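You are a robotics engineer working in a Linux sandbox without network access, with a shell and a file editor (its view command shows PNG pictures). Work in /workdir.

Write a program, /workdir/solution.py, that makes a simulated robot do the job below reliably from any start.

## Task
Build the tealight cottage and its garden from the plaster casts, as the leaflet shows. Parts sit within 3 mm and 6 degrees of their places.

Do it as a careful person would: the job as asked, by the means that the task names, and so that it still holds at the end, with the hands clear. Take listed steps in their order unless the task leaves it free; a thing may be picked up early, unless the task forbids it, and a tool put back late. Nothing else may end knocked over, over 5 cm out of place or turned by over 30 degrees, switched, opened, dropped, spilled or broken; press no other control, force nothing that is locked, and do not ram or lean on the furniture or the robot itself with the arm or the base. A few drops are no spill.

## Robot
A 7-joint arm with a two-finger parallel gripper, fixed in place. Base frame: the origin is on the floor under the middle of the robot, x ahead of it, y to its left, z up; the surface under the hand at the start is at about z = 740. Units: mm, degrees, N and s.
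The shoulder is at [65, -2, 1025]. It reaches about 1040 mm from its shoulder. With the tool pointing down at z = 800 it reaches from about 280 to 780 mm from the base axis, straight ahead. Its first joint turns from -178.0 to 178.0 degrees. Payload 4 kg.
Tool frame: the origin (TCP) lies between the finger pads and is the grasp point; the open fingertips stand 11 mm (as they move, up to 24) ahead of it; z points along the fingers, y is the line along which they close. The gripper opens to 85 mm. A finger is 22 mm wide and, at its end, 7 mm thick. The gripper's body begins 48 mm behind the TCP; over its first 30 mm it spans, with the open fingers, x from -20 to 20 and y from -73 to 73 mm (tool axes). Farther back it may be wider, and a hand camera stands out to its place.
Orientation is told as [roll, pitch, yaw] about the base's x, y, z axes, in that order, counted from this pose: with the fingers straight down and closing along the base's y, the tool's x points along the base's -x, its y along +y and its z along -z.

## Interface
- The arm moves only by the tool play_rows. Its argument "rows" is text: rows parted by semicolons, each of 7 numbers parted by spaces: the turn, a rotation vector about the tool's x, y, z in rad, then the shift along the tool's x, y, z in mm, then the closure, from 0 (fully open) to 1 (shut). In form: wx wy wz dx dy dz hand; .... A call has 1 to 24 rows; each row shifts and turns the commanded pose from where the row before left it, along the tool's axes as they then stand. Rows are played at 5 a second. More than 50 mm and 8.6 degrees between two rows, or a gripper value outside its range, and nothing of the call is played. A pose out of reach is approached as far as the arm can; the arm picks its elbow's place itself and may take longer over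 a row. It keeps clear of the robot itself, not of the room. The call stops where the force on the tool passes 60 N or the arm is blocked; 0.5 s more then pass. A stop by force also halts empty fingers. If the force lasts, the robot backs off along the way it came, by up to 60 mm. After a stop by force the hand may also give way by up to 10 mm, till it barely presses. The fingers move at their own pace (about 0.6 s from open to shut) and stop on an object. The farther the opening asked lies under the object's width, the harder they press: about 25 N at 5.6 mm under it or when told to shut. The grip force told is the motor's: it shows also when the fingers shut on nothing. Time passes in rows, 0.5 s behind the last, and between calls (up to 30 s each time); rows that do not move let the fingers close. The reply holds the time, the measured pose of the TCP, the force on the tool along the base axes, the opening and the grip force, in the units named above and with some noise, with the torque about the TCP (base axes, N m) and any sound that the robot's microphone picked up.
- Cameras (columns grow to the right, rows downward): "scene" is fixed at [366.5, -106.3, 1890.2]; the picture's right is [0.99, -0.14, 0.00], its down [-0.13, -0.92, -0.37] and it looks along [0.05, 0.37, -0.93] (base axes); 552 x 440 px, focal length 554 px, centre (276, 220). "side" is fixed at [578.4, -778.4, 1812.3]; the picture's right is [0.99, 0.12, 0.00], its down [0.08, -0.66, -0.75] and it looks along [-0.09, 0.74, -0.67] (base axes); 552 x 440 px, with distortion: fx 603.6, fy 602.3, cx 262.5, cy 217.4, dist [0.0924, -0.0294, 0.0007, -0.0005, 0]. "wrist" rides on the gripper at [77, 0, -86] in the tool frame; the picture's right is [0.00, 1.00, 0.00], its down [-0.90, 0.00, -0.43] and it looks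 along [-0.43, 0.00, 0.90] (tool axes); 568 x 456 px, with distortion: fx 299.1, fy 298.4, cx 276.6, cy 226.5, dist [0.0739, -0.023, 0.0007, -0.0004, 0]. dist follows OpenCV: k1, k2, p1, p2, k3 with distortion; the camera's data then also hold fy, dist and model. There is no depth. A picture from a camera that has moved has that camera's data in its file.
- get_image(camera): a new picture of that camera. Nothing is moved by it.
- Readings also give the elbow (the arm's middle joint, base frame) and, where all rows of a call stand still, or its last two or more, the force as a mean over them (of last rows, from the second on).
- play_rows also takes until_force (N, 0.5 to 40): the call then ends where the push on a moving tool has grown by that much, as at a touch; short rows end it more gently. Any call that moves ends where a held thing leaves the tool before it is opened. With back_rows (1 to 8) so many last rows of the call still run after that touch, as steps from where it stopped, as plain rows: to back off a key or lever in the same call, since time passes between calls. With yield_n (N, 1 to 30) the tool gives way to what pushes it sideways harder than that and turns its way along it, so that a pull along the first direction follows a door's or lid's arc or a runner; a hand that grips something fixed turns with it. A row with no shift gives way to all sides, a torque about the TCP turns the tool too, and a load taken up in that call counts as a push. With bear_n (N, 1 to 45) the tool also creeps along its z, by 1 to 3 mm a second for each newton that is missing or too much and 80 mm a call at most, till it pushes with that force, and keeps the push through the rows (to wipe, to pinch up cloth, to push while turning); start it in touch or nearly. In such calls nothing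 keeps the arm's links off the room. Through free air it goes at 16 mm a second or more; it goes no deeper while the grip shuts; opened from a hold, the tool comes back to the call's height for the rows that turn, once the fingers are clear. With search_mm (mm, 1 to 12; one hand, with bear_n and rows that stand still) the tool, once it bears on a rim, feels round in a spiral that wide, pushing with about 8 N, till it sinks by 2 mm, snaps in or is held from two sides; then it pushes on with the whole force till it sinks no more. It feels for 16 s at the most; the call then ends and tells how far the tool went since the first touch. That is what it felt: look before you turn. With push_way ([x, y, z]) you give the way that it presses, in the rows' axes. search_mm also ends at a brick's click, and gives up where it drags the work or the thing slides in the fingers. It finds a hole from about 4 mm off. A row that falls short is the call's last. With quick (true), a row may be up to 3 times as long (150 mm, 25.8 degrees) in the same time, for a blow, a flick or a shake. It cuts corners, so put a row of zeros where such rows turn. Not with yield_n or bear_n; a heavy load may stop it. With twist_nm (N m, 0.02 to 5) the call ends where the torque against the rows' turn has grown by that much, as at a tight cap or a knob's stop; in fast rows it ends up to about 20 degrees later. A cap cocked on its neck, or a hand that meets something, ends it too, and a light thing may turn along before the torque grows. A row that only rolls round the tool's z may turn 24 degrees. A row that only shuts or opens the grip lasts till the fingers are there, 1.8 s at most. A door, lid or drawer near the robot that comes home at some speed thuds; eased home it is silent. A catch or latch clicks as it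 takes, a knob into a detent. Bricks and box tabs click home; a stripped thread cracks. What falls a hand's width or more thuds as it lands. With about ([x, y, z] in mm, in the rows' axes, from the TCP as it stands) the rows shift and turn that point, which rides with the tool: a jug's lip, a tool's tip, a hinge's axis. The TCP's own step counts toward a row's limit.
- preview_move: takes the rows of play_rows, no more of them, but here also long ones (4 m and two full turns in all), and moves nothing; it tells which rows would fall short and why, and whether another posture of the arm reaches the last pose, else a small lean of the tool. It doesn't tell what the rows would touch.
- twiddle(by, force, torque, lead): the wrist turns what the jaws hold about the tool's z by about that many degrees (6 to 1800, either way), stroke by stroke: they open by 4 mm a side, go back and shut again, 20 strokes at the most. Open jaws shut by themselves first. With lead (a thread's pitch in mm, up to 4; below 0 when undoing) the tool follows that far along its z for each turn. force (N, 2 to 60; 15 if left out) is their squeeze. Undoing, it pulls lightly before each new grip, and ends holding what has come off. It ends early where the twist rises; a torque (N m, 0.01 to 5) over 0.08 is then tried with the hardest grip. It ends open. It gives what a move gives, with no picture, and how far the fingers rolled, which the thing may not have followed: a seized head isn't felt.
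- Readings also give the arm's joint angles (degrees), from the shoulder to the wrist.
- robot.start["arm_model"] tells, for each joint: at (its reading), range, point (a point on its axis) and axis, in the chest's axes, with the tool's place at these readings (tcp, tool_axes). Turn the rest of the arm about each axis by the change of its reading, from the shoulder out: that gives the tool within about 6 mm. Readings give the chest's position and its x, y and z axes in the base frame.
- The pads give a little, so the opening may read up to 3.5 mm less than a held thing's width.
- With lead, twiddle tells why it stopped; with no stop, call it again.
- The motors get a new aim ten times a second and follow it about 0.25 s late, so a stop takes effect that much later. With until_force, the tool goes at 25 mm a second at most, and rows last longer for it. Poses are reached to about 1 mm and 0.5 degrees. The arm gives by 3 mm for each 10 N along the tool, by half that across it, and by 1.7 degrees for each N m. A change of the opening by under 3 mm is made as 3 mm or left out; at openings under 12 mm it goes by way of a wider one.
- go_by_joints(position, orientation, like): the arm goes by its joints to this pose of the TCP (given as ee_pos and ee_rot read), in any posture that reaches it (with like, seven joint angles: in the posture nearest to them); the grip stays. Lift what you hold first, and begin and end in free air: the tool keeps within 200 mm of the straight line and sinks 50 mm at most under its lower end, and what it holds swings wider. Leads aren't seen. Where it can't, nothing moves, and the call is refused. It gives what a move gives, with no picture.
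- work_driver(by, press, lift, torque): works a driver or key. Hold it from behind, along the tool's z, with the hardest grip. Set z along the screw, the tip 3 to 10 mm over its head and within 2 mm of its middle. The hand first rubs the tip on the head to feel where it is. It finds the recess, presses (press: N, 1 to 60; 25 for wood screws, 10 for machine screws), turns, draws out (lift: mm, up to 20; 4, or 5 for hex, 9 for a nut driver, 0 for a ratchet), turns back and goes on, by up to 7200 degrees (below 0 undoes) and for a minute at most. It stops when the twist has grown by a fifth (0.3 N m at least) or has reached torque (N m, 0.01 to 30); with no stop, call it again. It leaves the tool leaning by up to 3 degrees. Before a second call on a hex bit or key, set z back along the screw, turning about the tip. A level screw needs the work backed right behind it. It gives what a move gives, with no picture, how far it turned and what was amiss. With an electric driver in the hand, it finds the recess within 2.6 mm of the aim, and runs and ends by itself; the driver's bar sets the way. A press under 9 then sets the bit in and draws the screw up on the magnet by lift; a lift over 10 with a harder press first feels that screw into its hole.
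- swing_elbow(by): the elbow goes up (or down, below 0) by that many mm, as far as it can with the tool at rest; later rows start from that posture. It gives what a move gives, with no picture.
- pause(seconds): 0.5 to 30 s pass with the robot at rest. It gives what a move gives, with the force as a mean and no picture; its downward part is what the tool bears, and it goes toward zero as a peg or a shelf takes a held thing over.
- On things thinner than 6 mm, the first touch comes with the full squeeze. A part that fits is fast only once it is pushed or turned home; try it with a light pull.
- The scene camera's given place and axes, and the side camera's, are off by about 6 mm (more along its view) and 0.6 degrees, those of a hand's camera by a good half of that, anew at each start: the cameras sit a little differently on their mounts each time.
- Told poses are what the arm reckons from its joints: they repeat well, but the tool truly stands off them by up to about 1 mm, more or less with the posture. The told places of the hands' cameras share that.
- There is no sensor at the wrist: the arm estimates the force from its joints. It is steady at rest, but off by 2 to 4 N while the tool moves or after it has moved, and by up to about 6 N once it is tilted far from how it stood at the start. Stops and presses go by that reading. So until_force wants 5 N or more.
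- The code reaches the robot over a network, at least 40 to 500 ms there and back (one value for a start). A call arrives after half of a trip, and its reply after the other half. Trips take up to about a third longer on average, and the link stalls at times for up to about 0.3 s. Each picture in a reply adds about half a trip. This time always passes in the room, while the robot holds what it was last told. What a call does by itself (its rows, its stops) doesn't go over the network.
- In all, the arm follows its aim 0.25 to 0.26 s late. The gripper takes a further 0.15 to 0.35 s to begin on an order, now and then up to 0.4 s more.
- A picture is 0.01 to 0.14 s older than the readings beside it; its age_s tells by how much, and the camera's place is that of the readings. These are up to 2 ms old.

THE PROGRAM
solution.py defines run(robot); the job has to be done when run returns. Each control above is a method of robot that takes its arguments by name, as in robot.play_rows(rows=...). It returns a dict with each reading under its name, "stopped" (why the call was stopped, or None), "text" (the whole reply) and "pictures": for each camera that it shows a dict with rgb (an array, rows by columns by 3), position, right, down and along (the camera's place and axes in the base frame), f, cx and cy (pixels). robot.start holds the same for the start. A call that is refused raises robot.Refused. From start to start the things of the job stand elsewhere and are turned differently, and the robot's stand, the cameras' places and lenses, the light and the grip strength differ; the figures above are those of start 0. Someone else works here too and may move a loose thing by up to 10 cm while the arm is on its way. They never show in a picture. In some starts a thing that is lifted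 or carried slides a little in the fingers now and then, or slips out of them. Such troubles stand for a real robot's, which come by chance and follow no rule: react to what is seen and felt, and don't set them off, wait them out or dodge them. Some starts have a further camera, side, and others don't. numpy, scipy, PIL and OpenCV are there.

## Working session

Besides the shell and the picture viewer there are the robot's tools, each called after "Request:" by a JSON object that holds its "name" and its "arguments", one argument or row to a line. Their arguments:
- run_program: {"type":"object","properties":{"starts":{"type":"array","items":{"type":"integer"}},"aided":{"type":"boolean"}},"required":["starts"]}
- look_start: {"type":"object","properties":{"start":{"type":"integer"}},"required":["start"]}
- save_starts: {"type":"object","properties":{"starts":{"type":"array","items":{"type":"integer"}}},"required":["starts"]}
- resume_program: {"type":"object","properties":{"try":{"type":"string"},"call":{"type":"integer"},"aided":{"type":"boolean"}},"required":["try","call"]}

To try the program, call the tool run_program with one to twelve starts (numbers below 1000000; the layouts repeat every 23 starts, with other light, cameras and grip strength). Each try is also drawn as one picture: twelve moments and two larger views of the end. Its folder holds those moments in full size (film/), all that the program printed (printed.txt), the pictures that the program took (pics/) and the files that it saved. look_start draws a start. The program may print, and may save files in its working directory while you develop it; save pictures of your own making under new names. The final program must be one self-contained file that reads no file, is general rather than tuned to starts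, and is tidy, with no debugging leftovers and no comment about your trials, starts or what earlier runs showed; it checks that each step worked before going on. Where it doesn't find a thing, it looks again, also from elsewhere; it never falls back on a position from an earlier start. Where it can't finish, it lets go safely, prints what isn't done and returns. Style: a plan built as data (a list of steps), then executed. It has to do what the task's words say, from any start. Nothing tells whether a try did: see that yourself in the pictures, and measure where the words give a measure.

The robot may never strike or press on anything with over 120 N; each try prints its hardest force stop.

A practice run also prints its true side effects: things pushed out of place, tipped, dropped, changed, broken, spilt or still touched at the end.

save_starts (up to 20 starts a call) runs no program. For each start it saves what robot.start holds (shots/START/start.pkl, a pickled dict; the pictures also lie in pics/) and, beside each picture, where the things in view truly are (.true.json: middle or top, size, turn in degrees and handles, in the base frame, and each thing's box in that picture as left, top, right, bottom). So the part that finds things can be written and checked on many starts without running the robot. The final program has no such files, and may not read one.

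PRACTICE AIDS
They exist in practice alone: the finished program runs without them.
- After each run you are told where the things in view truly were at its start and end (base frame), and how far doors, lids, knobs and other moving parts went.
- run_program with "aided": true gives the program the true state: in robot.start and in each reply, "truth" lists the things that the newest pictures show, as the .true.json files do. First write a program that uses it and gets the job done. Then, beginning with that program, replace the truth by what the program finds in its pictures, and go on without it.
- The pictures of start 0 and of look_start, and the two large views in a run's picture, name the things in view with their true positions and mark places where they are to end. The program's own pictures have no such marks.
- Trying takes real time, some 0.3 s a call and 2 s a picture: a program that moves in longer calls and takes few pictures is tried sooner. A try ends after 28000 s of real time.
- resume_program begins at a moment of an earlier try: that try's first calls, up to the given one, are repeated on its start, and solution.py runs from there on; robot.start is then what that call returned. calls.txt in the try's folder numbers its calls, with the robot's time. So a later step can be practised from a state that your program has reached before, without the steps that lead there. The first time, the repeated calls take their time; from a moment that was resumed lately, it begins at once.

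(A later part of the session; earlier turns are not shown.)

```bash
cd /workdir && cat src/g_build.py
```

```text
# ---------------------------------------------------------------- building

SURVEY_HEIGHT = 1050.0
SURVEY_RINGS = [[(350, 30), (640, 20)], [(420, 23), (700, 17)], [(380, 26), (540, 22), (680, 19)]]
FARTHEST = 940.0
ATTEMPTS = 8
GATE = 1.5
TOUCH = 6.0
EASY_MOVE, HARDEST_MOVE, REGRASP_COST = 3.3, 9.3, 1.2


class Held(Thing):
    """A part in the hand. Its pose is in the tool's frame; `was` is the part as it stood before."""

    def __init__(self, was, grasp, T, taken_at):
        super().__init__(was.kind, T)
        self.was, self.grasp, self.first, self.taken_at = was, grasp, T, taken_at

    @property
    def steady(self):
        """Whether it has neither slid far nor swung between the pads."""
        contact = shift(*self.grasp.contact)
        moved = offset(contact, self.T @ inv(self.first) @ contact)
        return np.linalg.norm(moved[:3]) < 9 and abs(moved[4]) < 2.7


class Unsteady(Trouble):
    """The part is still in the hand, but has to be grasped anew."""


class Cramped(Trouble):
    """The hand has no room to grasp a part."""


class Lost(Trouble):
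    """A thing is not where it was last seen."""

    def __init__(self, thing):
        super().__init__(f"the {thing.kind.name} is not where it was", thing)


class Builder:
    """Keeps track of what stands where, and carries out the steps of the plan."""

    def __init__(self, robot):
        self.robot, self.arm = robot, Arm(robot)
        self.outline = table_outline(View(robot.start["pictures"]["scene"]))
        self.rings = itertools.cycle(SURVEY_RINGS)
        self.calibrated = False
        self.base = self.rack = self.table = None
        self.loose, self.clutter, self.mishaps = [], [], []
        self.built = {}
        self.held = None

    # What stands where. Built parts are kept in the base's frame and the held part in the tool's.

    def standing(self):
        return {step.name: Thing(step.kind, self.base.T @ T) for step, T in self.built.items()}

    def things(self, without=None):
        fixed = [thing for thing in (self.base, self.rack) if thing]
        return [t for t in fixed + list(self.standing().values()) + self.loose + self.clutter if t is not without]

    def room(self, without=None):
        return Room([TABLE_TOP] + self.things(without))

    def bodies(self, views, without=None):
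        """What may hide edges in these pictures."""
        carried = [(self.held.shape, views[-1].tool @ self.held.T)] if self.held and without is not self.held else []
        return carried + [t.body for t in self.things(without) if t.kind and not (without and np.allclose(t.T, without.T))]

    def undone(self):
        return [step for step in PLAN if step not in self.built]

    def missing(self):
        """The kinds of the parts that are still needed but have not been found."""
        return list((Counter(step.kind for step in self.undone()) - Counter(thing.kind for thing in self.loose)).elements())

    def riders(self):
        return [(hand_shape(int(self.arm.opening)), np.eye(4))] + ([self.held.body] if self.held else [])

    # Getting about and looking

    def travel(self, goal):
        if self.arm.twisted:
            self.rise()
        self.arm.move(route(self.arm, goal, self.riders(), self.room(), 0.6 if self.held else 1.0), rest=2)
        self.arm.raise_elbow()

    def rise(self):
        arm = self.arm
        arm.raise_elbow()
        stopped = arm.play(line(arm.pose, arm.within_reach(shift(z=SURVEY_HEIGHT - arm.pose[2, 3]) @ arm.pose)), rest=1)
        if stopped or arm.twisted:
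            arm.unwind()

    def look_at(self, point, distance, earlier=()):
        """Takes a picture of a point, from a direction unlike those of the earlier pictures."""
        arm, room, options = self.arm, self.room(), []
        azimuth, now = heading(point - arm.shoulder), arm.polar(arm.pose, arm.roll)[5]
        for side, tilt, twist in itertools.product((0, -20, 20), range(-60, 11, 10), range(-135, 136, 45)):
            T = arm.from_polar([azimuth, 0, 0, side, tilt, twist])
            sight = (T @ CAMERA_MOUNT)[:3, :3] @ unit([0, -0.1, 1])
            T = shift(*(point - distance * sight - (T @ CAMERA_MOUNT)[:3, 3])) @ T
            slant = np.degrees(np.arccos(-sight[2]))
            alike = sum(np.exp(-(np.linalg.norm(sight - unit(point - view.eye)) / 0.45) ** 2) for view in earlier)
            options.append((arm.strain(T) + ((slant - 20) / 18) ** 2 + 3 * alike + abs(side) / 60 + abs(twist - now) / 250, T))
        options = [T for cost, T in sorted(options, key=lambda option: option[0]) if np.isfinite(cost)]
        for height, T in itertools.product((60, 150), options):
            if not room.hides(T, [point + height * UP]) and clear_way([T], self.riders(), room, TRAVEL_GAP):
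                self.travel(T)
                return arm.look()
        if distance < 350:
            return self.look_at(point, distance + 50, earlier)
        raise Trouble("there is no place to look from")

    def look_round(self, point, distance, count):
        views = []
        for _ in range(count):
            views.append(self.look_at(point, distance, views))
        return views

    def sweep(self):
        """Pictures from above the whole table, taken along rings round the robot; other rings each time."""
        arm, views = self.arm, []
        self.rise()
        arm.jaws(WIDEST)
        for radius, step in next(self.rings):
            stops = [arm.from_polar([azimuth, radius, SURVEY_HEIGHT, 0, -25.5, 0]) for azimuth in range(96, -97, -step)]
            stops = [T for T in stops if cv2.pointPolygonTest(self.outline, (T @ CAMERA_MOUNT)[:2, 3].tolist(), True) > -90]
            if stops and np.linalg.norm((stops[-1] - arm.pose)[:3, 3]) < np.linalg.norm((stops[0] - arm.pose)[:3, 3]):
                stops.reverse()
            for T in stops:
                for _ in range(2):
                    if arm.twisted:
                        arm.unwind()
                    if not arm.play(arm.arc(arm.pose, T, arm.roll), rest=2):
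                        break
                arm.raise_elbow()
                views.append(arm.look())
        return views

    def survey(self):
        """Lists all that stands on the table, and looks again while something is missing."""
        for _ in range(3):
            try:
                views = self.sweep()
                self.table = table_tint(views)
                self.place_base(views)
                self.take_stock(views)
                return
            except Trouble as trouble:
                print(f"Looking again: {trouble}.")
        if not self.calibrated:
            raise Trouble("the base was not found")

    def place_base(self, views):
        """Finds the base. The first time, it also calibrates the hand camera on it."""
        if self.calibrated and self.base_shows([most_central(views, self.base.centre)]):
            return
        chart = Chart(views, self.table)
        found = chart.find([BASE])
        if not found:
            raise Trouble("the base was not found")
        guesses = [found[0].T, found[0].T @ BASE.twins[0]]
        self.base = Thing(BASE, max(guesses, key=lambda T: T[:3, 0] @ (self.base or found[0]).T[:3, 0]))
        self.rack, self.loose, self.clutter = None, [], chart.leaflet(self.arm.shoulder) + chart.clutter()
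        if self.calibrated:
            return self.pin_down(self.base, self.look_round(self.base.centre, 300, 3))
        azimuth, radius = self.arm.polar(self.base.T)[:2]
        near = []
        for twist in (-135, -45, 45, 135):
            self.travel(self.arm.from_polar([azimuth, min(radius, 640), TABLE + 130, 0, 0, twist]))
            near.append(self.arm.look())
        near.append(self.look_at(self.base.centre, 230, near))
        support, T, correction = calibrate(views, near, self.base.T)
        trace("calibrated", round(support, 2), offset(np.eye(4), correction).round(2))
        if support < 0.75:
            raise Lost(self.base)
        self.base.T, self.arm.correction, self.calibrated = T, correction, True
        for view in views:
            view.T = view.told @ correction

    def take_stock(self, views):
        """Finds the rack, the parts that are still needed, and the clutter. Walls always take a close look."""
        chart = Chart(views, self.table)
        for thing in [self.base, *self.standing().values()]:
            chart.explain(thing)
        leaflet = chart.leaflet(self.arm.shoulder)
        self.rack, self.loose = next(iter(chart.find([RACK])), None), []
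        self.clutter = leaflet + chart.clutter()
        if self.rack and set(self.missing()) & set(RACKED):
            close = self.look_round(self.rack.centre + 20 * UP, 270, 3)
            self.rack.T = locate(RACK, self.rack.T, close, [5, 5, 0, 0, 0, 4], reaches=(10, 6, 4, 2, 2)).T
            self.loose = racked_parts(self.rack, close, self.missing())
        for thing in self.loose:
            chart.explain(thing)
        self.loose += chart.find([kind for kind in self.missing() if not kind.shutters], self.credible)
        self.clutter = leaflet + chart.clutter()
        if self.missing():
            self.find_strays(chart, leaflet)
            self.clutter = leaflet + chart.clutter()
        trace("stock", len(self.clutter), [(t.kind.name, *t.centre[:2].round(), round(lean(t.T))) for t in self.loose])
        if self.missing():
            raise Trouble("no " + ", ".join(kind.name for kind in self.missing()) + " in sight")

    def credible(self, thing):
        """Whether a part that seems to stand somewhere is within reach, and has not misled before."""
        return self.arm.polar(thing.T)[1] < FARTHEST and all(np.linalg.norm(thing.centre - place) > 8 for place in self.mishaps)

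    def find_strays(self, chart, leaflet):
        """Looks closely for missing parts, which may have fallen in any pose: in the place that is next to be
        filled, where things went wrong, and wherever the table is covered by something of their colour."""
        def apart(a, b):
            return np.linalg.norm((a - b)[:2])

        step, searched = self.undone()[0], []
        seat = Thing(step.kind, self.base.T @ step.place)
        if step.kind in self.missing() and self.sits(step, self.look_round(seat.centre, 230, 3), 0.6):
            self.built[step] = step.place
        patches = [place for place in chart.patches_like(self.missing()) if apart(place, self.arm.shoulder) < FARTHEST]
        patches.sort(key=lambda place: apart(place, (self.mishaps or [seat.centre])[-1]))
        for place in self.mishaps[-1:] + patches[:4] + self.mishaps[-2:-5:-1]:
            if self.missing() and all(apart(place, other) > 50 for other in searched):
                searched.append(place)
                with contextlib.suppress(Trouble):
                    self.search(place, chart, leaflet)

    def search(self, place, chart, leaflet):
        views = self.look_round(np.r_[place[:2], TABLE + 20], 230, 4)
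        for kind in self.missing():
            thing = find_fallen(kind, place, views, leaflet + [t for t in self.things() if t.kind], self.table, self.outline)
            if thing:
                self.loose.append(thing)
                chart.explain(thing)

    def pin_down(self, thing, views):
        """Refines a loose part's pose. Returns whether that pose clearly beats those that look like it."""
        kind, others = thing.kind, self.bodies(views, thing)
        corners, sigmas = kind.shape.corners, [5, 5, 0.2, 0.1, 0.1, 8]
        guesses = [shift(z=apply(thing.T, corners)[:, 2].min() - apply(T, corners)[:, 2].min()) @ T for T in lookalikes(kind, thing.T)]
        step = np.degrees(3.5 / np.linalg.norm((apply(thing.T, corners) - thing.centre)[:, :2], axis=1).max())
        yaws = [0] if len(views) > 1 or kind.turns is ROUND and lean(thing.T) < 1 else step * np.arange(-2, 3)
        for reaches in ((7, 4, 2.5, 2), (14, 10, 7, 4, 2.5, 2)):
            fits = [surest(locate(kind, about(thing.centre, yaw * UP) @ T, views, sigmas, others, reaches) for yaw in yaws) for T in guesses]
            best = surest(fits)
            other = locate(kind, lengthwise(kind, best.T, views, others, 2 * reaches[0]), views, sigmas, others, (3, 2, 2))
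            best = other if other.support > best.support + 0.08 else best
            trace("pin", kind.name, round(best.support, 2), np.round([f.evidence for f in fits]), offset(thing.T, best.T).round(1), show=(views[-1], kind.shape, best.T, others))
            if best.support > 0.6:
                thing.T = best.T
                return lead(fits) > 8 and best.support > 0.68
        raise Lost(thing)

    def examine(self, thing, views):
        """Pins a part down, with further pictures from elsewhere while it is unclear."""
        while len(views) < 4:
            with contextlib.suppress(Lost):
                if self.pin_down(thing, views):
                    return
            views.append(self.look_at(thing.centre, 200, views))
        self.pin_down(thing, views)

    # Choosing what to do

    def source(self, thing, room):
        poses = [thing.T @ turn(z=angle) for angle in thing.kind.turns]
        return Station(self.arm, room, poses, 40 * UP, 45, (2, 4, 7, 10, 14, 18),
                       STILL if thing.kind in RACKED else thing.shape.centre, thing)

    def target(self, step, room):
        place = self.base.T @ step.place
        poses = [place @ turn(z=angle) for angle in step.kind.turns]
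        return Station(self.arm, room, poses, (step.depth + 15) * place[:3, :3] @ step.way, 25, (1.5, 3, 4.5, 6, 8))

    def free_spot(self, thing, room):
        """A bare spot on the table within easy reach, as near to a thing as may be."""
        azimuth, options = self.arm.polar(thing.T)[0], []
        for turned, radius in itertools.product(range(-90, 91, 4), range(380, 641, 20)):
            spot = self.arm.from_polar([azimuth + turned, radius, TABLE, 0, 0, 0])[:3, 3]
            free = min([cv2.pointPolygonTest(self.outline, spot[:2].tolist(), True)]
                       + [-cv2.pointPolygonTest(foot, spot[:2].tolist(), True) for foot in room.feet])
            short = max(thing.shape.radius + 55 - free, 0)
            options.append((short / 10 + np.linalg.norm(spot - thing.centre) / 250 + abs(radius - 520) / 150, tuple(spot)))
        return shift(*min(options)[1])

    def free_slots(self, kind):
        """The poses in which a part of this kind could stand in the rack."""
        slots = [self.rack.T @ slot for slot in SLOTS] if self.rack and kind in RACKED else []
        return [T @ turn(z=angle) for T in slots for angle in kind.turns
                if all(np.linalg.norm((thing.centre - T[:3, 3])[:2]) > 25 for thing in self.loose)]

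    def next_move(self, thing, step):
        """A move straight to the part's place if its step is due, or else one to a spot where it can be grasped better.

        A fallen part that can't be stood upright in one move is first brought into another of its rests.
        """
< truncated lines 298-379 >
...      break
        merit, support, slip, T = max(readings, key=lambda reading: reading[0])
        trace("hold" if np.allclose(slip, np.eye(4)) else "hold SLID", round(support, 2), np.round([r[0] for r in readings], 2), offset(np.eye(4), slip)[::2].round(1), offset(view.tool @ slip @ held.T, T), show=(view, held.shape, T, others))
        if support > 0.38:
            held.T = slip @ held.T
            if held.steady and self.arm.holds(held.grasp.width):
                return inv(view.tool) @ T
        raise Unsteady("it has shifted in the fingers")

    def base_shows(self, views):
        """Whether the base shows where it was last seen; if so, its pose is brought up to date."""
        others, fits = self.bodies(views, self.base), []
        for x, y in lattice((0, -2, 2), (0, -2, 2)):
            fits.append(locate(BASE, self.base.T @ shift(x, y), views, [2, 2, 0.7, 0.15, 0.15, 1], others, (6, 3, 2, 2)))
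            if fits[-1].support > 0.8:
                break
        support, T, _ = surest(fits)
        trace("base", round(support, 2), offset(self.base.T, T).round(2))
        if support > 0.5:
            self.base.T = T
        return support > 0.5

    def sight(self, step, turned):
        """Looks at the held part and its place. Returns the tool's pose that seats it."""
        view = self.arm.look()
        hold = self.check_hold(view)
        if not self.base_shows([view]):
            raise Lost(self.base)
        place = self.base.T @ step.place
        if step.guides:
            tops, moves = [], []
            for name in step.guides:
                guide = self.standing()[name]
                support, T, _ = locate(guide.kind, guide.T, [view], [0.4, 0.4, 0.1, 0.2, 0.2, 0.7], self.bodies([view], guide), (3, 2, 2))
                top = (0, 0, guide.shape.corners[:, 2].max() - 7)
                nominal = apply(self.base.T @ STEPS[name].place, top)
                tops.append(nominal)
                moves.append((apply(T, top) - nominal) * (1, 1, 0))
                trace("guide", name, round(support, 2), (moves[-1] @ self.base.T[:3, :3]).round(2), show=(view, guide.shape, T, self.bodies([view], guide)))
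            between = tops[-1] - tops[0]
            yaw = wrap(heading(between + moves[-1] - moves[0]) - heading(between))
            place = shift(*np.mean(moves, axis=0)) @ pose(place[:3, 3], spin((0, 0, yaw)) @ place[:3, :3])
        return place @ turned @ inv(hold)

    def insert(self, step, move):
        """Carries the held part to its place and lets it down into it."""
        arm, way = self.arm, (self.base.T @ step.place)[:3, :3] @ step.way
        turned = inv(self.base.T @ step.place) @ move.target
        self.travel(shift(*way * (step.depth + 15)) @ move.target @ inv(self.held.T))
        corners = step.kind.shape.corners
        low, high = corners[corners[:, 2] < 1].min(0), corners[corners[:, 2] < 1].max(0)
        outline = [(x, y, z) for z in (0, step.depth) for x in (low[0], high[0]) for y in (low[1], high[1])]
        tipped = np.tan(np.radians(lean(turned)))
        weights, drop = np.repeat([1, 0.15], 4), max(step.depth - 2 / max(tipped, 0.01), 0)
        near_enough = drop + np.clip(step.depth - 4.5, 1.5, 7)
        for attempt in range(4):
            for looks in range(6):
                seat, points = self.sight(step, turned), apply(self.held.T, outline)
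                gate = shift(*way * (step.depth + GATE)) @ seat
                miss = (apply(arm.pose, points[:4]) - apply(gate, points[:4])).mean(0)
                trace("miss", (miss @ self.base.T[:3, :3]).round(2), offset(gate, arm.pose)[3:].round(2), "stray %.2f" % stray(arm.pose, gate, points, weights, way))
                aim = arm.nearest(gate, points, weights, way)
                now, best = (stray(T, gate, points, weights, way) for T in (arm.pose, aim))
                if abs(miss @ way) < 1.1 and now < max(best + 0.06, 0.2 + 0.03 * looks):
                    break
                arm.move(line(arm.pose, shift(*way * 2) @ aim, 6) + [shift(*way) @ aim, aim], rest=2)
            start, left = arm.pose, (arm.pose[:3, 3] - seat[:3, 3]) @ way - max(drop, 0.4)
            depths = sorted({*np.arange(1, min(left, 5.5)), *np.arange(8, left - 6, 4), *np.arange(left, max(left - 4.5, 5.5), -1), left})
            stopped = arm.play([shift(*-way * depth) @ start for depth in depths], rest=1, until_force=TOUCH)
            miss = (apply(arm.pose, points[:4]) - apply(seat, points[:4])).mean(0)
            trace("pressed", stopped, arm.force, miss @ self.base.T[:3, :3], "depth", step.depth)
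            if attempt and miss @ way > max(near_enough, step.depth - 4):
                stopped = arm.play([], rest=2, bear_n=TOUCH, search_mm=2, push_way=(-way @ arm.pose[:3, :3]).tolist())
                miss = (apply(arm.pose, points[:4]) - apply(seat, points[:4])).mean(0)
                trace("felt", stopped, arm.force, miss @ self.base.T[:3, :3], "depth", step.depth)
            if miss @ way < near_enough:
                return
            arm.move(line(arm.pose, shift(*way * (step.depth + GATE + 2 - miss @ way)) @ arm.pose, 6), rest=2)
        raise Trouble("it does not go in")

    def set_down(self, target):
        """Stands the held part on the table or in a slot of the rack."""
        arm, kind = self.arm, self.held.kind
        self.travel(shift(z=28) @ target @ inv(self.held.T))
        with contextlib.suppress(Unsteady):
            self.check_hold(arm.look())
        for aside in (0, 1, -1, 0) if kind in RACKED else (0,):
            tool = target @ shift(y=aside) @ inv(self.held.T)
            arm.move(line(arm.pose, shift(z=26) @ tool, 6))
            arm.play([shift(z=z) @ tool for z in np.r_[24:4:-2, 4:-2.5:-0.7]], rest=1, until_force=TOUCH)
            trace("down", (arm.pose - tool)[:3, 3], arm.force)
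            if arm.pose[2, 3] < tool[2, 3] + 7:
                break
        self.let_go()
        return Thing(kind, target)

    def put_back(self):
        """Sets the held part down where it was taken, or else wherever the hand has room."""
        arm, held, room = self.arm, self.held, self.room()
        kind, part = held.kind, Thing(held.kind, arm.pose @ held.T)
        grasp = Grasp(kind, inv(held.T), held.grasp.width, held.grasp.contact)

        def suiting(poses):
            return Station(arm, room, poses, 40 * UP, 45).suit(grasp)[1] if poses else None

        origin = held.taken_at @ held.first
        if not self.base.underlies(held.was.centre) and suiting([origin]) is not None:
            self.set_down(origin)
            return held.was
        spot = self.free_spot(part, room)
        poses = [spot @ turn(z=yaw) @ rest for rest in kind.rests for yaw in range(0, 360, 30)]
        as_held = pose(spot[:3, 3] - apply(pose(rotation=part.T[:3, :3]), kind.shape.corners).min(0) * UP, part.T[:3, :3])
        return self.set_down(next((T for T in map(suiting, (self.free_slots(kind), poses[:12], poses)) if T is not None), as_held))

    def let_go(self):
        """Opens the hand and draws it back."""
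        arm = self.arm
        thing = Thing(self.held.kind, arm.pose @ self.held.T)
        arm.jaws(self.held.grasp.opening)
        self.held = None
        arm.move(line(arm.pose, self.hover(thing, arm.pose, 70), 15), rest=2)

    def sits(self, step, views, least_support=0.45):
        """Whether a part shows in its place. If it shows beside it or turned wrongly, it counts as loose again."""
        place = Thing(step.kind, self.base.T @ step.place)
        others = self.bodies(views, place)
        while True:
            fits = [locate(step.kind, T, views, [1.5, 1.5, 1.5, 1.5, 1.5, 2], others, (5, 3, 2, 2)) for T in lookalikes(step.kind, place.T)]
            if len(views) > 2 or surest(fits).support > 0.55 and lead(fits) > (6 if surest(fits) is fits[0] else 12):
                break
            views = views + [self.look_at(place.centre, 200, views)]
        support, T, _ = surest(fits)
        miss = offset(place.T, T)
        trace("verify", step.name, round(support, 2), miss.round(2), np.round([f.evidence for f in fits]), show=(views[-1], place.shape, T, others))
        if support > least_support and np.linalg.norm(miss[:3]) < 2.5 and np.linalg.norm(miss[3:]) < 5:
            return True
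        if support > 0.6:
            self.loose.append(Thing(step.kind, T))
        return False

    def pick(self, step):
        """The loose part that is easiest to use for a step. One that lies on the base comes first,
        and one that has given trouble last."""
        def effort(thing):
            troubles = sum(np.linalg.norm(thing.centre - place) < 15 for place in self.mishaps)
            return self.next_move(thing, step)[0] + HARDEST_MOVE * (troubles - self.base.underlies(thing.centre))

        parts = [thing for thing in self.loose if thing.kind is step.kind]
        return min(parts, key=effort) if len(parts) > 1 else parts[0]

    def make_room(self, thing, step):
        """Frees a part that can't be grasped: stands a neighbour that is in the way elsewhere, or else pushes the part clear."""
        later = {later.kind: later for later in self.undone()[1:]}
        for other in sorted(self.loose, key=lambda other: np.linalg.norm(other.centre - thing.centre))[1:4]:
            self.loose.remove(other)
            in_the_way = other.kind in later and self.next_move(thing, step)[1]
            self.loose.append(other)
            if in_the_way and self.next_move(other, later[other.kind])[1]:
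                trace("ROOM", other.kind.name)
                move, _ = self.take(other, later[other.kind])
                return self.loose.append(self.set_down(move.target))
        stroke = best_push(self.arm, thing, self.room(thing), self.outline)
        if stroke:
            start, end = stroke
            trace("PUSH", start[:3, 3].round(), end[:3, 3].round())
            self.arm.jaws(0)
            self.travel(self.hover(thing, start))
            self.arm.move(line(self.arm.pose, start, 5), until_force=TOUCH)
            self.arm.play(line(start, end, 4), rest=1, until_force=TOUCH)
            self.arm.move(line(self.arm.pose, self.hover(thing, self.arm.pose), 10))

    def carry_out(self, step):
        for _ in range(9):
            try:
                move, final = self.take(self.pick(step), step)
                if not final:
                    self.loose.append(self.set_down(move.target))
                    continue
                self.insert(step, move)
            except Unsteady as trouble:
                print(f"{step.name}: {trouble}.")
                trace("UNSTEADY")
                self.loose.append(self.put_back())
                continue
            except Cramped as trouble:
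                self.make_room(trouble.thing, step)
                raise
            self.let_go()
            views, known = [self.arm.look()], len(self.loose)
            if not self.base_shows(views):
                raise Lost(self.base)
            if self.sits(step, views):
                self.built[step] = step.place
                return
            if len(self.loose) == known:
                break
        raise Trouble("it does not sit in its place")

    def free_hand(self):
        """Sets down whatever the hand still holds, and leaves it open."""
        arm = self.arm
        arm.play([], rest=3)
        if self.held and arm.carries:
            arm.play(line(arm.pose, shift(z=30) @ arm.pose, 10))
            with contextlib.suppress(Trouble):
                self.put_back()
        if self.held and arm.carries:
            arm.play(line(arm.pose, shift(z=TABLE - arm.pose[2, 3]) @ arm.pose, 5), until_force=TOUCH)
        self.held = None
        arm.jaws(min(arm.opening + JAW_PLAY, WIDEST))

    def see_through(self, step):
        """Carries out a step; after a mishap it takes stock anew and tries again."""
        for attempt in range(ATTEMPTS):
            try:
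                if attempt:
                    self.free_hand()
                    self.survey()
                if step in self.built:
                    return
                if any(thing.kind is step.kind for thing in self.loose):
                    return self.carry_out(step)
                if attempt:
                    break
            except (Trouble, self.robot.Refused) as trouble:
                print(f"{step.name}: {trouble}.")
                thing = getattr(trouble, "thing", None)
                self.mishaps.append(thing.centre if thing else self.arm.pose[:3, 3])
                trace("TROUBLE", trouble)
        raise Trouble(f"the {step.name} could not be set")

    def inspect(self):
        """Looks the cottage over. Returns the steps whose parts show to be out of place, and counts them as undone.

        The outermost parts tell of those that they cover and rest on.
        """
        views = self.look_round(self.base.centre + 50 * UP, 280, 4)
        if not self.base_shows(views):
            self.survey()
            views = self.look_round(self.base.centre + 50 * UP, 280, 4)
        faulty = []
        for step, thing in zip(list(self.built), self.standing().values()):
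            shown = sum(view.edges_of(*thing.body, self.bodies([view], thing))[3].sum() for view in views)
            trace("shown", step.name, round(shown))
            if step.kind in OUTERMOST and shown > 40 and not self.sits(step, views):
                faulty.append(step)
                self.mishaps.append(thing.centre + 20 * UP)
        for step in faulty:
            del self.built[step]
        return faulty

    def retire(self):
        """Frees the hand and lifts it clear of the work."""
        for action in (self.free_hand, self.rise):
            with contextlib.suppress(Trouble, self.robot.Refused):
                action()


def most_central(views, point):
    return min(views, key=lambda view: np.linalg.norm(view.project(point) - view.size * (0.5, 0.4)))


def surest(sightings):
    return max(sightings, key=lambda sighting: sighting.evidence)


def lead(sightings):
    """By how much evidence the surest sighting beats the next."""
    return -np.diff(sorted([-np.inf] + [sighting.evidence for sighting in sightings], reverse=True))[0]


def likest(kind, T, other):
    """Of the poses in which a part looks the same, the one nearest to another pose."""
    return min((T @ turn(z=angle) for angle in kind.turns), key=lambda same: np.linalg.norm(offset(same, other)[3:]))


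def run(robot):
    builder = Builder(robot)
    try:
        builder.arm.gauge_strength()
        builder.survey()
        for step in PLAN:
            builder.see_through(step)
        for step in builder.inspect():
            builder.see_through(step)
    except (Trouble, robot.Refused) as trouble:
        print(f"Stopping: {trouble}.")
    builder.retire()
    undone = [step.name for step in builder.undone()]
    print("Not done: " + ", ".join(undone) + "." if undone else "The cottage and its garden are built.")
```

```bash
cd /workdir && sed -n 295,382p src/g_build.py
```

```text
        A fallen part that can't be stood upright in one move is first brought into another of its rests.
        """
        kind, room = thing.kind, self.room(thing)
        source, target = self.source(thing, room), self.target(step, room)
        direct = best_move(kind, source, target, HARDEST_MOVE) if step is self.undone()[0] else None
        best = (direct.cost if direct else 2 * HARDEST_MOVE, direct, True)
        if best[0] < EASY_MOVE:
            return best
        spot, stops = self.free_spot(thing, room), []
        for rest in (*kind.rests, kind.shape.lying(thing.T)):
            for yaw in range(0, 360, 360 if kind.turns is ROUND and lean(rest) < 1 else 45):
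                bench = self.source(Thing(kind, spot @ turn(z=yaw) @ rest), room)
                onward = best_move(kind, bench, target, min(best[0] - REGRASP_COST, HARDEST_MOVE))
                first = onward and best_move(kind, source, bench, min(best[0] - REGRASP_COST - onward.cost, HARDEST_MOVE))
                stops += list(bench.poses) if onward else []
                if first:
                    best = (first.cost + onward.cost + REGRASP_COST, first, False)
            if best[1] or not stops:
                break
            target = Station(self.arm, room, stops, 40 * UP, 45)
        return best

    # Taking and setting

    def hover(self, thing, tool, farthest=120):
        """The tool drawn back from a grasp till it is above the part."""
        rise = thing.top + 12 - apply(tool, hand_shape(40).corners)[:, 2].min()
        return self.arm.within_reach(tool @ shift(z=-np.clip(rise / -tool[2, 2], 35, farthest)))

    def take(self, thing, step):
        """Looks closely at a part, grasps and lifts it. Returns the move that it was grasped for."""
        arm, views = self.arm, []
        for _ in range(6):
            _, move, final = self.next_move(thing, step)
            if not move:
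                raise Cramped("no grasp suits it", thing)
            above = self.hover(thing, move.source @ move.grasp.tool)
            if views and np.linalg.norm(offset(arm.pose, above)) < 14:
                break
            if abs(arm.opening - move.grasp.opening) > 3:
                arm.jaws(move.grasp.opening)
            self.travel(above)
            views.append(arm.look())
            self.examine(thing, views)
        else:
            raise Lost(thing)
        grasp, tool = move.grasp, move.source @ move.grasp.tool
        thing.T = likest(thing.kind, thing.T, move.source)
        trace("grasp", final, round(move.cost, 1), grasp.width, "lean", round(180 - lean(tool)), round(180 - lean(move.target @ grasp.tool)), "tips", round(lean(move.source)), round(lean(move.target)))
        if abs(arm.opening - grasp.opening) > 3:
            arm.jaws(grasp.opening)
        arm.move(line(arm.pose, self.hover(thing, tool)), rest=0)
        arm.move(line(arm.pose, tool, 5), until_force=TOUCH + 3)
        if np.linalg.norm(offset(tool, arm.pose)[:3]) > 0.8:
            arm.move([arm.nearest(tool, [grasp.contact], [1], tool[:3, 2])])
        views.append(arm.look())
        support, T, _ = locate(thing.kind, thing.T, views[-1:], [1, 1, 0.2, 0.1, 0.1, 1], self.bodies(views, thing), (4, 2.5, 2))
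        trace("between", round(support, 2), offset(thing.T, T).round(2), offset(tool, arm.pose).round(2), show=(views[-1], thing.shape, T, ()))
        if support < 0.4:
            raise Lost(thing)
        inside = inv(arm.pose) @ T
        arm.grip(grasp.width)
        trace("opening", arm.opening, arm.squeeze, arm.force)
        if not arm.holds(grasp.width):
            raise Trouble("the fingers did not close on it as expected", thing)
        slip = offset(np.eye(4), inside @ grasp.tool) * (1, 0, 1, 0, 1, 0)
        self.loose.remove(thing)
        self.held = Held(thing, grasp, nudge(slip) @ inv(grasp.tool), arm.pose)
        arm.move(line(arm.pose, shift(z=30) @ arm.pose, 10), rest=2)
        self.check_hold(arm.look())
        return move, final

    def check_hold(self, view):
        """Measures how the part sits between the fingers, and returns its pose in the tool's frame."""
        held, others, readings = self.held, self.bodies([view], self.held), []
        if not self.arm.carries:
            raise Trouble("the part has slipped out of the fingers")
        downs = [0] + [np.degrees(np.arctan2(-T[2, 0], -T[2, 2])) for T in (held.taken_at, view.tool)]
        for doubt, (merit, slip) in zip((0, 0.14, 0.27), slips(view, held.shape, held.T, held.grasp.contact, downs, others)):
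            support, T, _ = locate(held.kind, view.tool @ slip @ held.T, [view], [0.3, 0.3, 0.2, 0.3, 0.2, 0.3], others,
                                   (4, 2.5, 2, 2), view.tool @ shift(*held.grasp.contact))
            readings.append((merit + support - doubt, support, slip, T))
            if readings[-1][0] > 1.1:
                break
        merit, support, slip, T = max(readings, key=lambda reading: reading[0])
        trace("hold" if np.allclose(slip, np.eye(4)) else "hold SLID", round(support, 2), np.round([r[0] for r in readings], 2), offset(np.eye(4), slip)[::2].round(1), offset(view.tool @ slip @ held.T, T), show=(view, held.shape, T, others))
        if support > 0.38:
```

```bash
cd /workdir && cat src/f_plan.py
```

```text
# ---------------------------------------------------------------- choosing grasps and ways

LEAST_GAP, EASY_GAP, TRAVEL_GAP = 1.0, 6.0, 12.0
JAW_PLAY = 12
PUSH = 40.0
SURROUNDINGS = np.array([spin((0, 0, angle)) @ (35, 0, 0) for angle in range(0, 360, 45)])
TABLE_TOP = Thing(None, np.eye(4), Shape([box(4000, 4000, (0, TABLE))]))


def blocks(shape, T):
    return [(apply(T, s.points), s.planes[:, :3] @ T[:3, :3].T, s.ways @ T[:3, :3].T) for s in shape.material]


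def separation(a, b, sweep, enough):
    """At least how far apart two convex blocks stay while the first one is swept along."""
    def along(axes):
        pa, pb, moved = a[0] @ axes.T, b[0] @ axes.T, axes @ sweep
        return np.maximum(pb.min(0) - pa.max(0) - np.maximum(moved, 0), pa.min(0) + np.minimum(moved, 0) - pb.max(0)).max()

    apart = along(np.vstack([a[1], b[1]]))
    if apart < enough:
        axes = np.cross(np.vstack([a[2], unit(sweep)])[:, None], np.vstack([a[2], b[2]])).reshape(-1, 3)
        apart = max(apart, along(unit(np.vstack([axes, b[0].mean(0) - a[0].mean(0)]))))
    return apart


class Room:
    """Things that a moving body has to keep clear of."""

    def __init__(self, things):
        self.things = things
        self.blocks = [block for thing in things for block in blocks(*thing.body)]
        self.low = np.array([block[0].min(0) for block in self.blocks])
        self.high = np.array([block[0].max(0) for block in self.blocks])

    def gap(self, shape, T, sweep=STILL, enough=EASY_GAP):
        least = enough
        for block in blocks(shape, T):
            low, high = block[0].min(0) + np.minimum(sweep, 0), block[0].max(0) + np.maximum(sweep, 0)
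            for k in np.flatnonzero(((self.low < high + least) & (self.high > low - least)).all(axis=1)):
                least = min(least, separation(block, self.blocks[k], sweep, least))
                if least < LEAST_GAP:
                    return least
        return least

    @cached_property
    def feet(self):
        """The things' outlines as seen from above."""
        return [cv2.convexHull(apply(t.T, t.shape.corners)[:, :2].astype(np.float32)) for t in self.things if t is not TABLE_TOP]

    def hides(self, tool, points):
        """The share of some points that the hand camera can't see from a pose of the tool."""
        eye = apply(tool, CAMERA_MOUNT[:3, 3])
        return np.any([t.shape.hides(apply(inv(t.T), eye), apply(inv(t.T), points)) for t in self.things], axis=0).mean()


class Grasp:
    """The tool's pose in a part's frame, the part's width there, and the middle of the contact (tool frame)."""

    def __init__(self, kind, tool, width, contact, cost=0.0):
        self.kind, self.tool, self.width, self.contact, self.cost = kind, tool, width, contact, cost
        self.opening = int(min(width + JAW_PLAY, WIDEST))

    @cached_property
    def fits(self):
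        """Whether the hand gets round the part without touching it."""
        part = Room([Thing(self.kind, np.eye(4))])
        return all(part.gap(hand_shape(o), self.tool, -80 * self.tool[:3, 2], 2.0) >= LEAST_GAP
                   for o in (self.opening, int(self.width + 4)))


@lru_cache(maxsize=None)
def grasps(kind):
    """Many ways to lay the pads on a part; those with a small or lopsided contact cost more."""
    found = []
    for grip in kind.grips:
        if grip.width > WIDEST - 6:
            continue
        closing, plane = np.eye(3)[grip.axis], np.delete(np.eye(3), grip.axis, axis=0)
        face, pad, between, family = np.float32(grip.face), pad_outline(grip.width), kind.shape.centre * closing, []
        for angle, (rank, spot), deep, aside in itertools.product(
                np.radians(np.arange(0, 360, 10)), enumerate(grip.spots), (1, 2.5, 4, 5.5, 7.5, 10, 14), (0, -4, 4, -8, 8)):
            ahead, across = np.array([np.sin(angle), np.cos(angle)]), np.array([np.cos(angle), -np.sin(angle)])
            origin = spot + ahead * (deep - fingertips(grip.width)) + across * aside
            area, overlap = cv2.intersectConvexConvex(np.float32(origin + pad @ [across, ahead]), face)
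            if area > 10:
                family.append((min(area, 380), origin, ahead @ plane, overlap.reshape(-1, 2).mean(0),
                               0.25 * rank + 0.02 * abs(aside) + 0.01 * abs(deep - 9)))
        most = max(member[0] for member in family)
        for (area, origin, z, middle, cost), side in itertools.product(family, (1, -1)):
            if area > grip.least * most:
                tool = pose(between + origin @ plane, np.array([np.cross(side * closing, z), side * closing, z]).T)
                found.append(Grasp(kind, tool, grip.width, apply(inv(tool), between + middle @ plane),
                                   grip.cost + cost + 3 * (1 - area / most) ** 1.5))
    return found


class Station:
    """Where a part is taken or left: its poses there (any will do), the way it is drawn out, and what stands around.

    The tool may lean by about `easy_lean` degrees before that costs much. At the end of the arm's
    reach, the part itself may be tipped toward the robot by one of `tips`, about its point `pivot`;
    the open hand then also has to clear the part as it `stands`.
    """

    def __init__(self, arm, room, poses, lift, easy_lean, tips=(), pivot=STILL, stands=None):
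        self.arm, self.room, self.lift, self.easy_lean, self.stands = arm, room, lift, easy_lean, stands
        outward = (poses[0][:3, 3] - arm.shoulder) * (1, 1, 0)
        tips = [0, *tips] if np.linalg.norm(outward) > arm.upper + arm.fore - 60 and len(poses) <= 4 else [0]
        self.poses = np.array([about(apply(T, pivot), tip * np.cross(unit(outward), UP)) @ T for tip in tips for T in poses])
        self.costs = np.repeat([tip and 0.8 + 0.25 * tip for tip in tips], len(poses))

    def estimate(self, options):
        """Costs by reach, lean and turn alone, for each of some grasps (rows) and each of the poses (columns)."""
        T = self.poses[None] @ np.array([grasp.tool for grasp in options])[:, None]
        widths = np.array([int(grasp.width) for grasp in options])
        leaning = np.degrees(np.arccos(np.clip(-T[..., 2, 2], -1, 1)))
        free = leaning < 62
        for width in set(widths):
            some, corners = free & (widths == width)[:, None], hand_shape(width).corners
            free[some] = (T[some][:, 2, :3] @ corners[ConvexHull(corners).vertices].T).min(1) + T[some][:, 2, 3] > TABLE + LEAST_GAP
        T, costs = T[free], np.where(free, self.costs + (leaning / self.easy_lean) ** 2, np.inf)
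        turning = np.linalg.norm(T[:, :3, :3] - self.arm.pose[:3, :3], axis=(1, 2))
        liftable = self.arm.posture(shift(*self.lift) @ T).slack > 5
        costs[free] += np.where(liftable, self.arm.strain(T) + np.minimum(turning / 2, 0.15), np.inf)
        return costs

    def choose(self, grasp, estimates, limit=np.inf):
        """The cheapest pose at which the hand has room with this grasp, and its cost."""
        best = (limit, None)
        for k in np.argsort(estimates):
            if estimates[k] >= best[0]:
                break
            T = self.poses[k] @ grasp.tool
            gap = self.room.gap(hand_shape(int(grasp.width)), T, self.lift)
            if gap >= LEAST_GAP:
                gap = self.room.gap(hand_shape(grasp.opening), T, -70 * T[:3, 2], gap)
            if gap >= LEAST_GAP and self.costs[k] and self.stands:
                gap = min(gap, 3 * Room([self.stands]).gap(hand_shape(grasp.opening), T, -70 * T[:3, 2], 2.0) - 2 * LEAST_GAP)
            if gap >= LEAST_GAP:
                middle = apply(self.poses[k], grasp.kind.shape.centre) + 0.2 * self.lift
                blind = self.room.hides(T, [middle]) + self.room.hides(T, middle + SURROUNDINGS)
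                cost = estimates[k] + 1.2 * (1 - gap / EASY_GAP) ** 2 + 1.5 * blind
                if cost < best[0]:
                    best = (cost, self.poses[k])
        return best

    def suit(self, grasp):
        return self.choose(grasp, self.estimate([grasp])[0])


Move = namedtuple("Move", "cost grasp source target")


def best_move(kind, source, target, limit):
    """The cheapest grasp that serves at both stations, or None if all cost more than the limit."""
    options = grasps(kind)
    here, there = source.estimate(options), target.estimate(options)
    bounds = here.min(1) + there.min(1) + [grasp.cost for grasp in options]
    best = None
    for n in np.argsort(bounds):
        grasp = options[n]
        if bounds[n] >= limit - 0.1:
            break
        end_cost, end = target.choose(grasp, there[n], limit - grasp.cost - here[n].min())
        start_cost, start = source.choose(grasp, here[n], limit - grasp.cost - end_cost) if end is not None else (0, None)
        if start is not None and grasp.fits:
            limit = grasp.cost + start_cost + end_cost
            best = Move(limit, grasp, start, end)
    return best


def best_push(arm, thing, room, outline):
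    """The first and last pose of a level stroke with the shut fingers that brings a part toward open space, or None."""
    hand, part, options = hand_shape(0), Room([thing]), []
    neighbours = Room([other for other in room.things if other is not TABLE_TOP and other.kind is not RACK])
    for angle in range(0, 360, 10):
        way = spin((0, 0, angle))[:, 0]
        pushed = Thing(thing.kind, shift(*PUSH * way) @ thing.T)
        if cv2.pointPolygonTest(outline, pushed.centre[:2].tolist(), True) < thing.shape.radius + 30:
            continue
        if room.gap(thing.shape, shift(*5 * way + 3 * UP) @ thing.T, PUSH * way) < -1.5:
            continue
        cost = abs(arm.polar(pushed.T)[1] - 520) / 100 - neighbours.gap(*pushed.body, enough=20) / 5
        for twist, height in itertools.product(range(0, 360, 90), (0, 8)):
            over = pose(thing.centre + (fingertips(0) + height - 2) * UP, spin((0, 0, angle + twist)) @ TOOL_DOWN)
            back = next(far for far in itertools.count(10, 3) if part.gap(hand, shift(*-far * way) @ over, 80 * UP) > 3)
            start = shift(*-back * way) @ over
            if part.gap(hand, start, 10 * way) < LEAST_GAP and min(room.gap(hand, start, s) for s in (80 * UP, PUSH * way)) > LEAST_GAP:
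                options.append((cost + arm.strain(start) + height / 20, (start, shift(*PUSH * way) @ start)))
    cost, stroke = min(options, key=lambda option: option[0], default=(np.inf, None))
    return stroke if np.isfinite(cost) else None


def clear_way(path, bodies, room, margin):
    """Whether bodies that ride on the tool keep a margin all along a path."""
    return all(room.gap(shape, a @ T, b[:3, 3] - a[:3, 3], margin) >= margin
               for a, b in zip(path, path[1:] + path[-1:]) for shape, T in bodies)


def route(arm, goal, bodies, room, pace):
    """The lowest way from the tool's pose to a goal: up, round the robot, and down.

    A long way also stays above any loose thing, which may have been moved since it was seen.
    """
    start = arm.pose
    if np.linalg.norm((goal - start)[:2, 3]) > 60:
        room = Room(room.things + [Thing(None, shift(z=LOOSE_HEIGHT - TRAVEL_GAP / 2), TABLE_TOP.shape)])
    for level in min(start[2, 3], goal[2, 3]) + np.r_[0:120:20, 120:400:35]:
        a, b = (arm.within_reach(shift(z=level - T[2, 3]) @ T) if level > T[2, 3] else T for T in (start, goal))
        arc = [arm.within_reach(T) for T in arm.arc(a, b, arm.roll, pace)]
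        if clear_way([a] + arc, bodies, room, TRAVEL_GAP):
            return line(start, a, 30 * pace) + arc + line(arc[-1], goal, 30 * pace)
    raise Trouble("there is no clear way")
```

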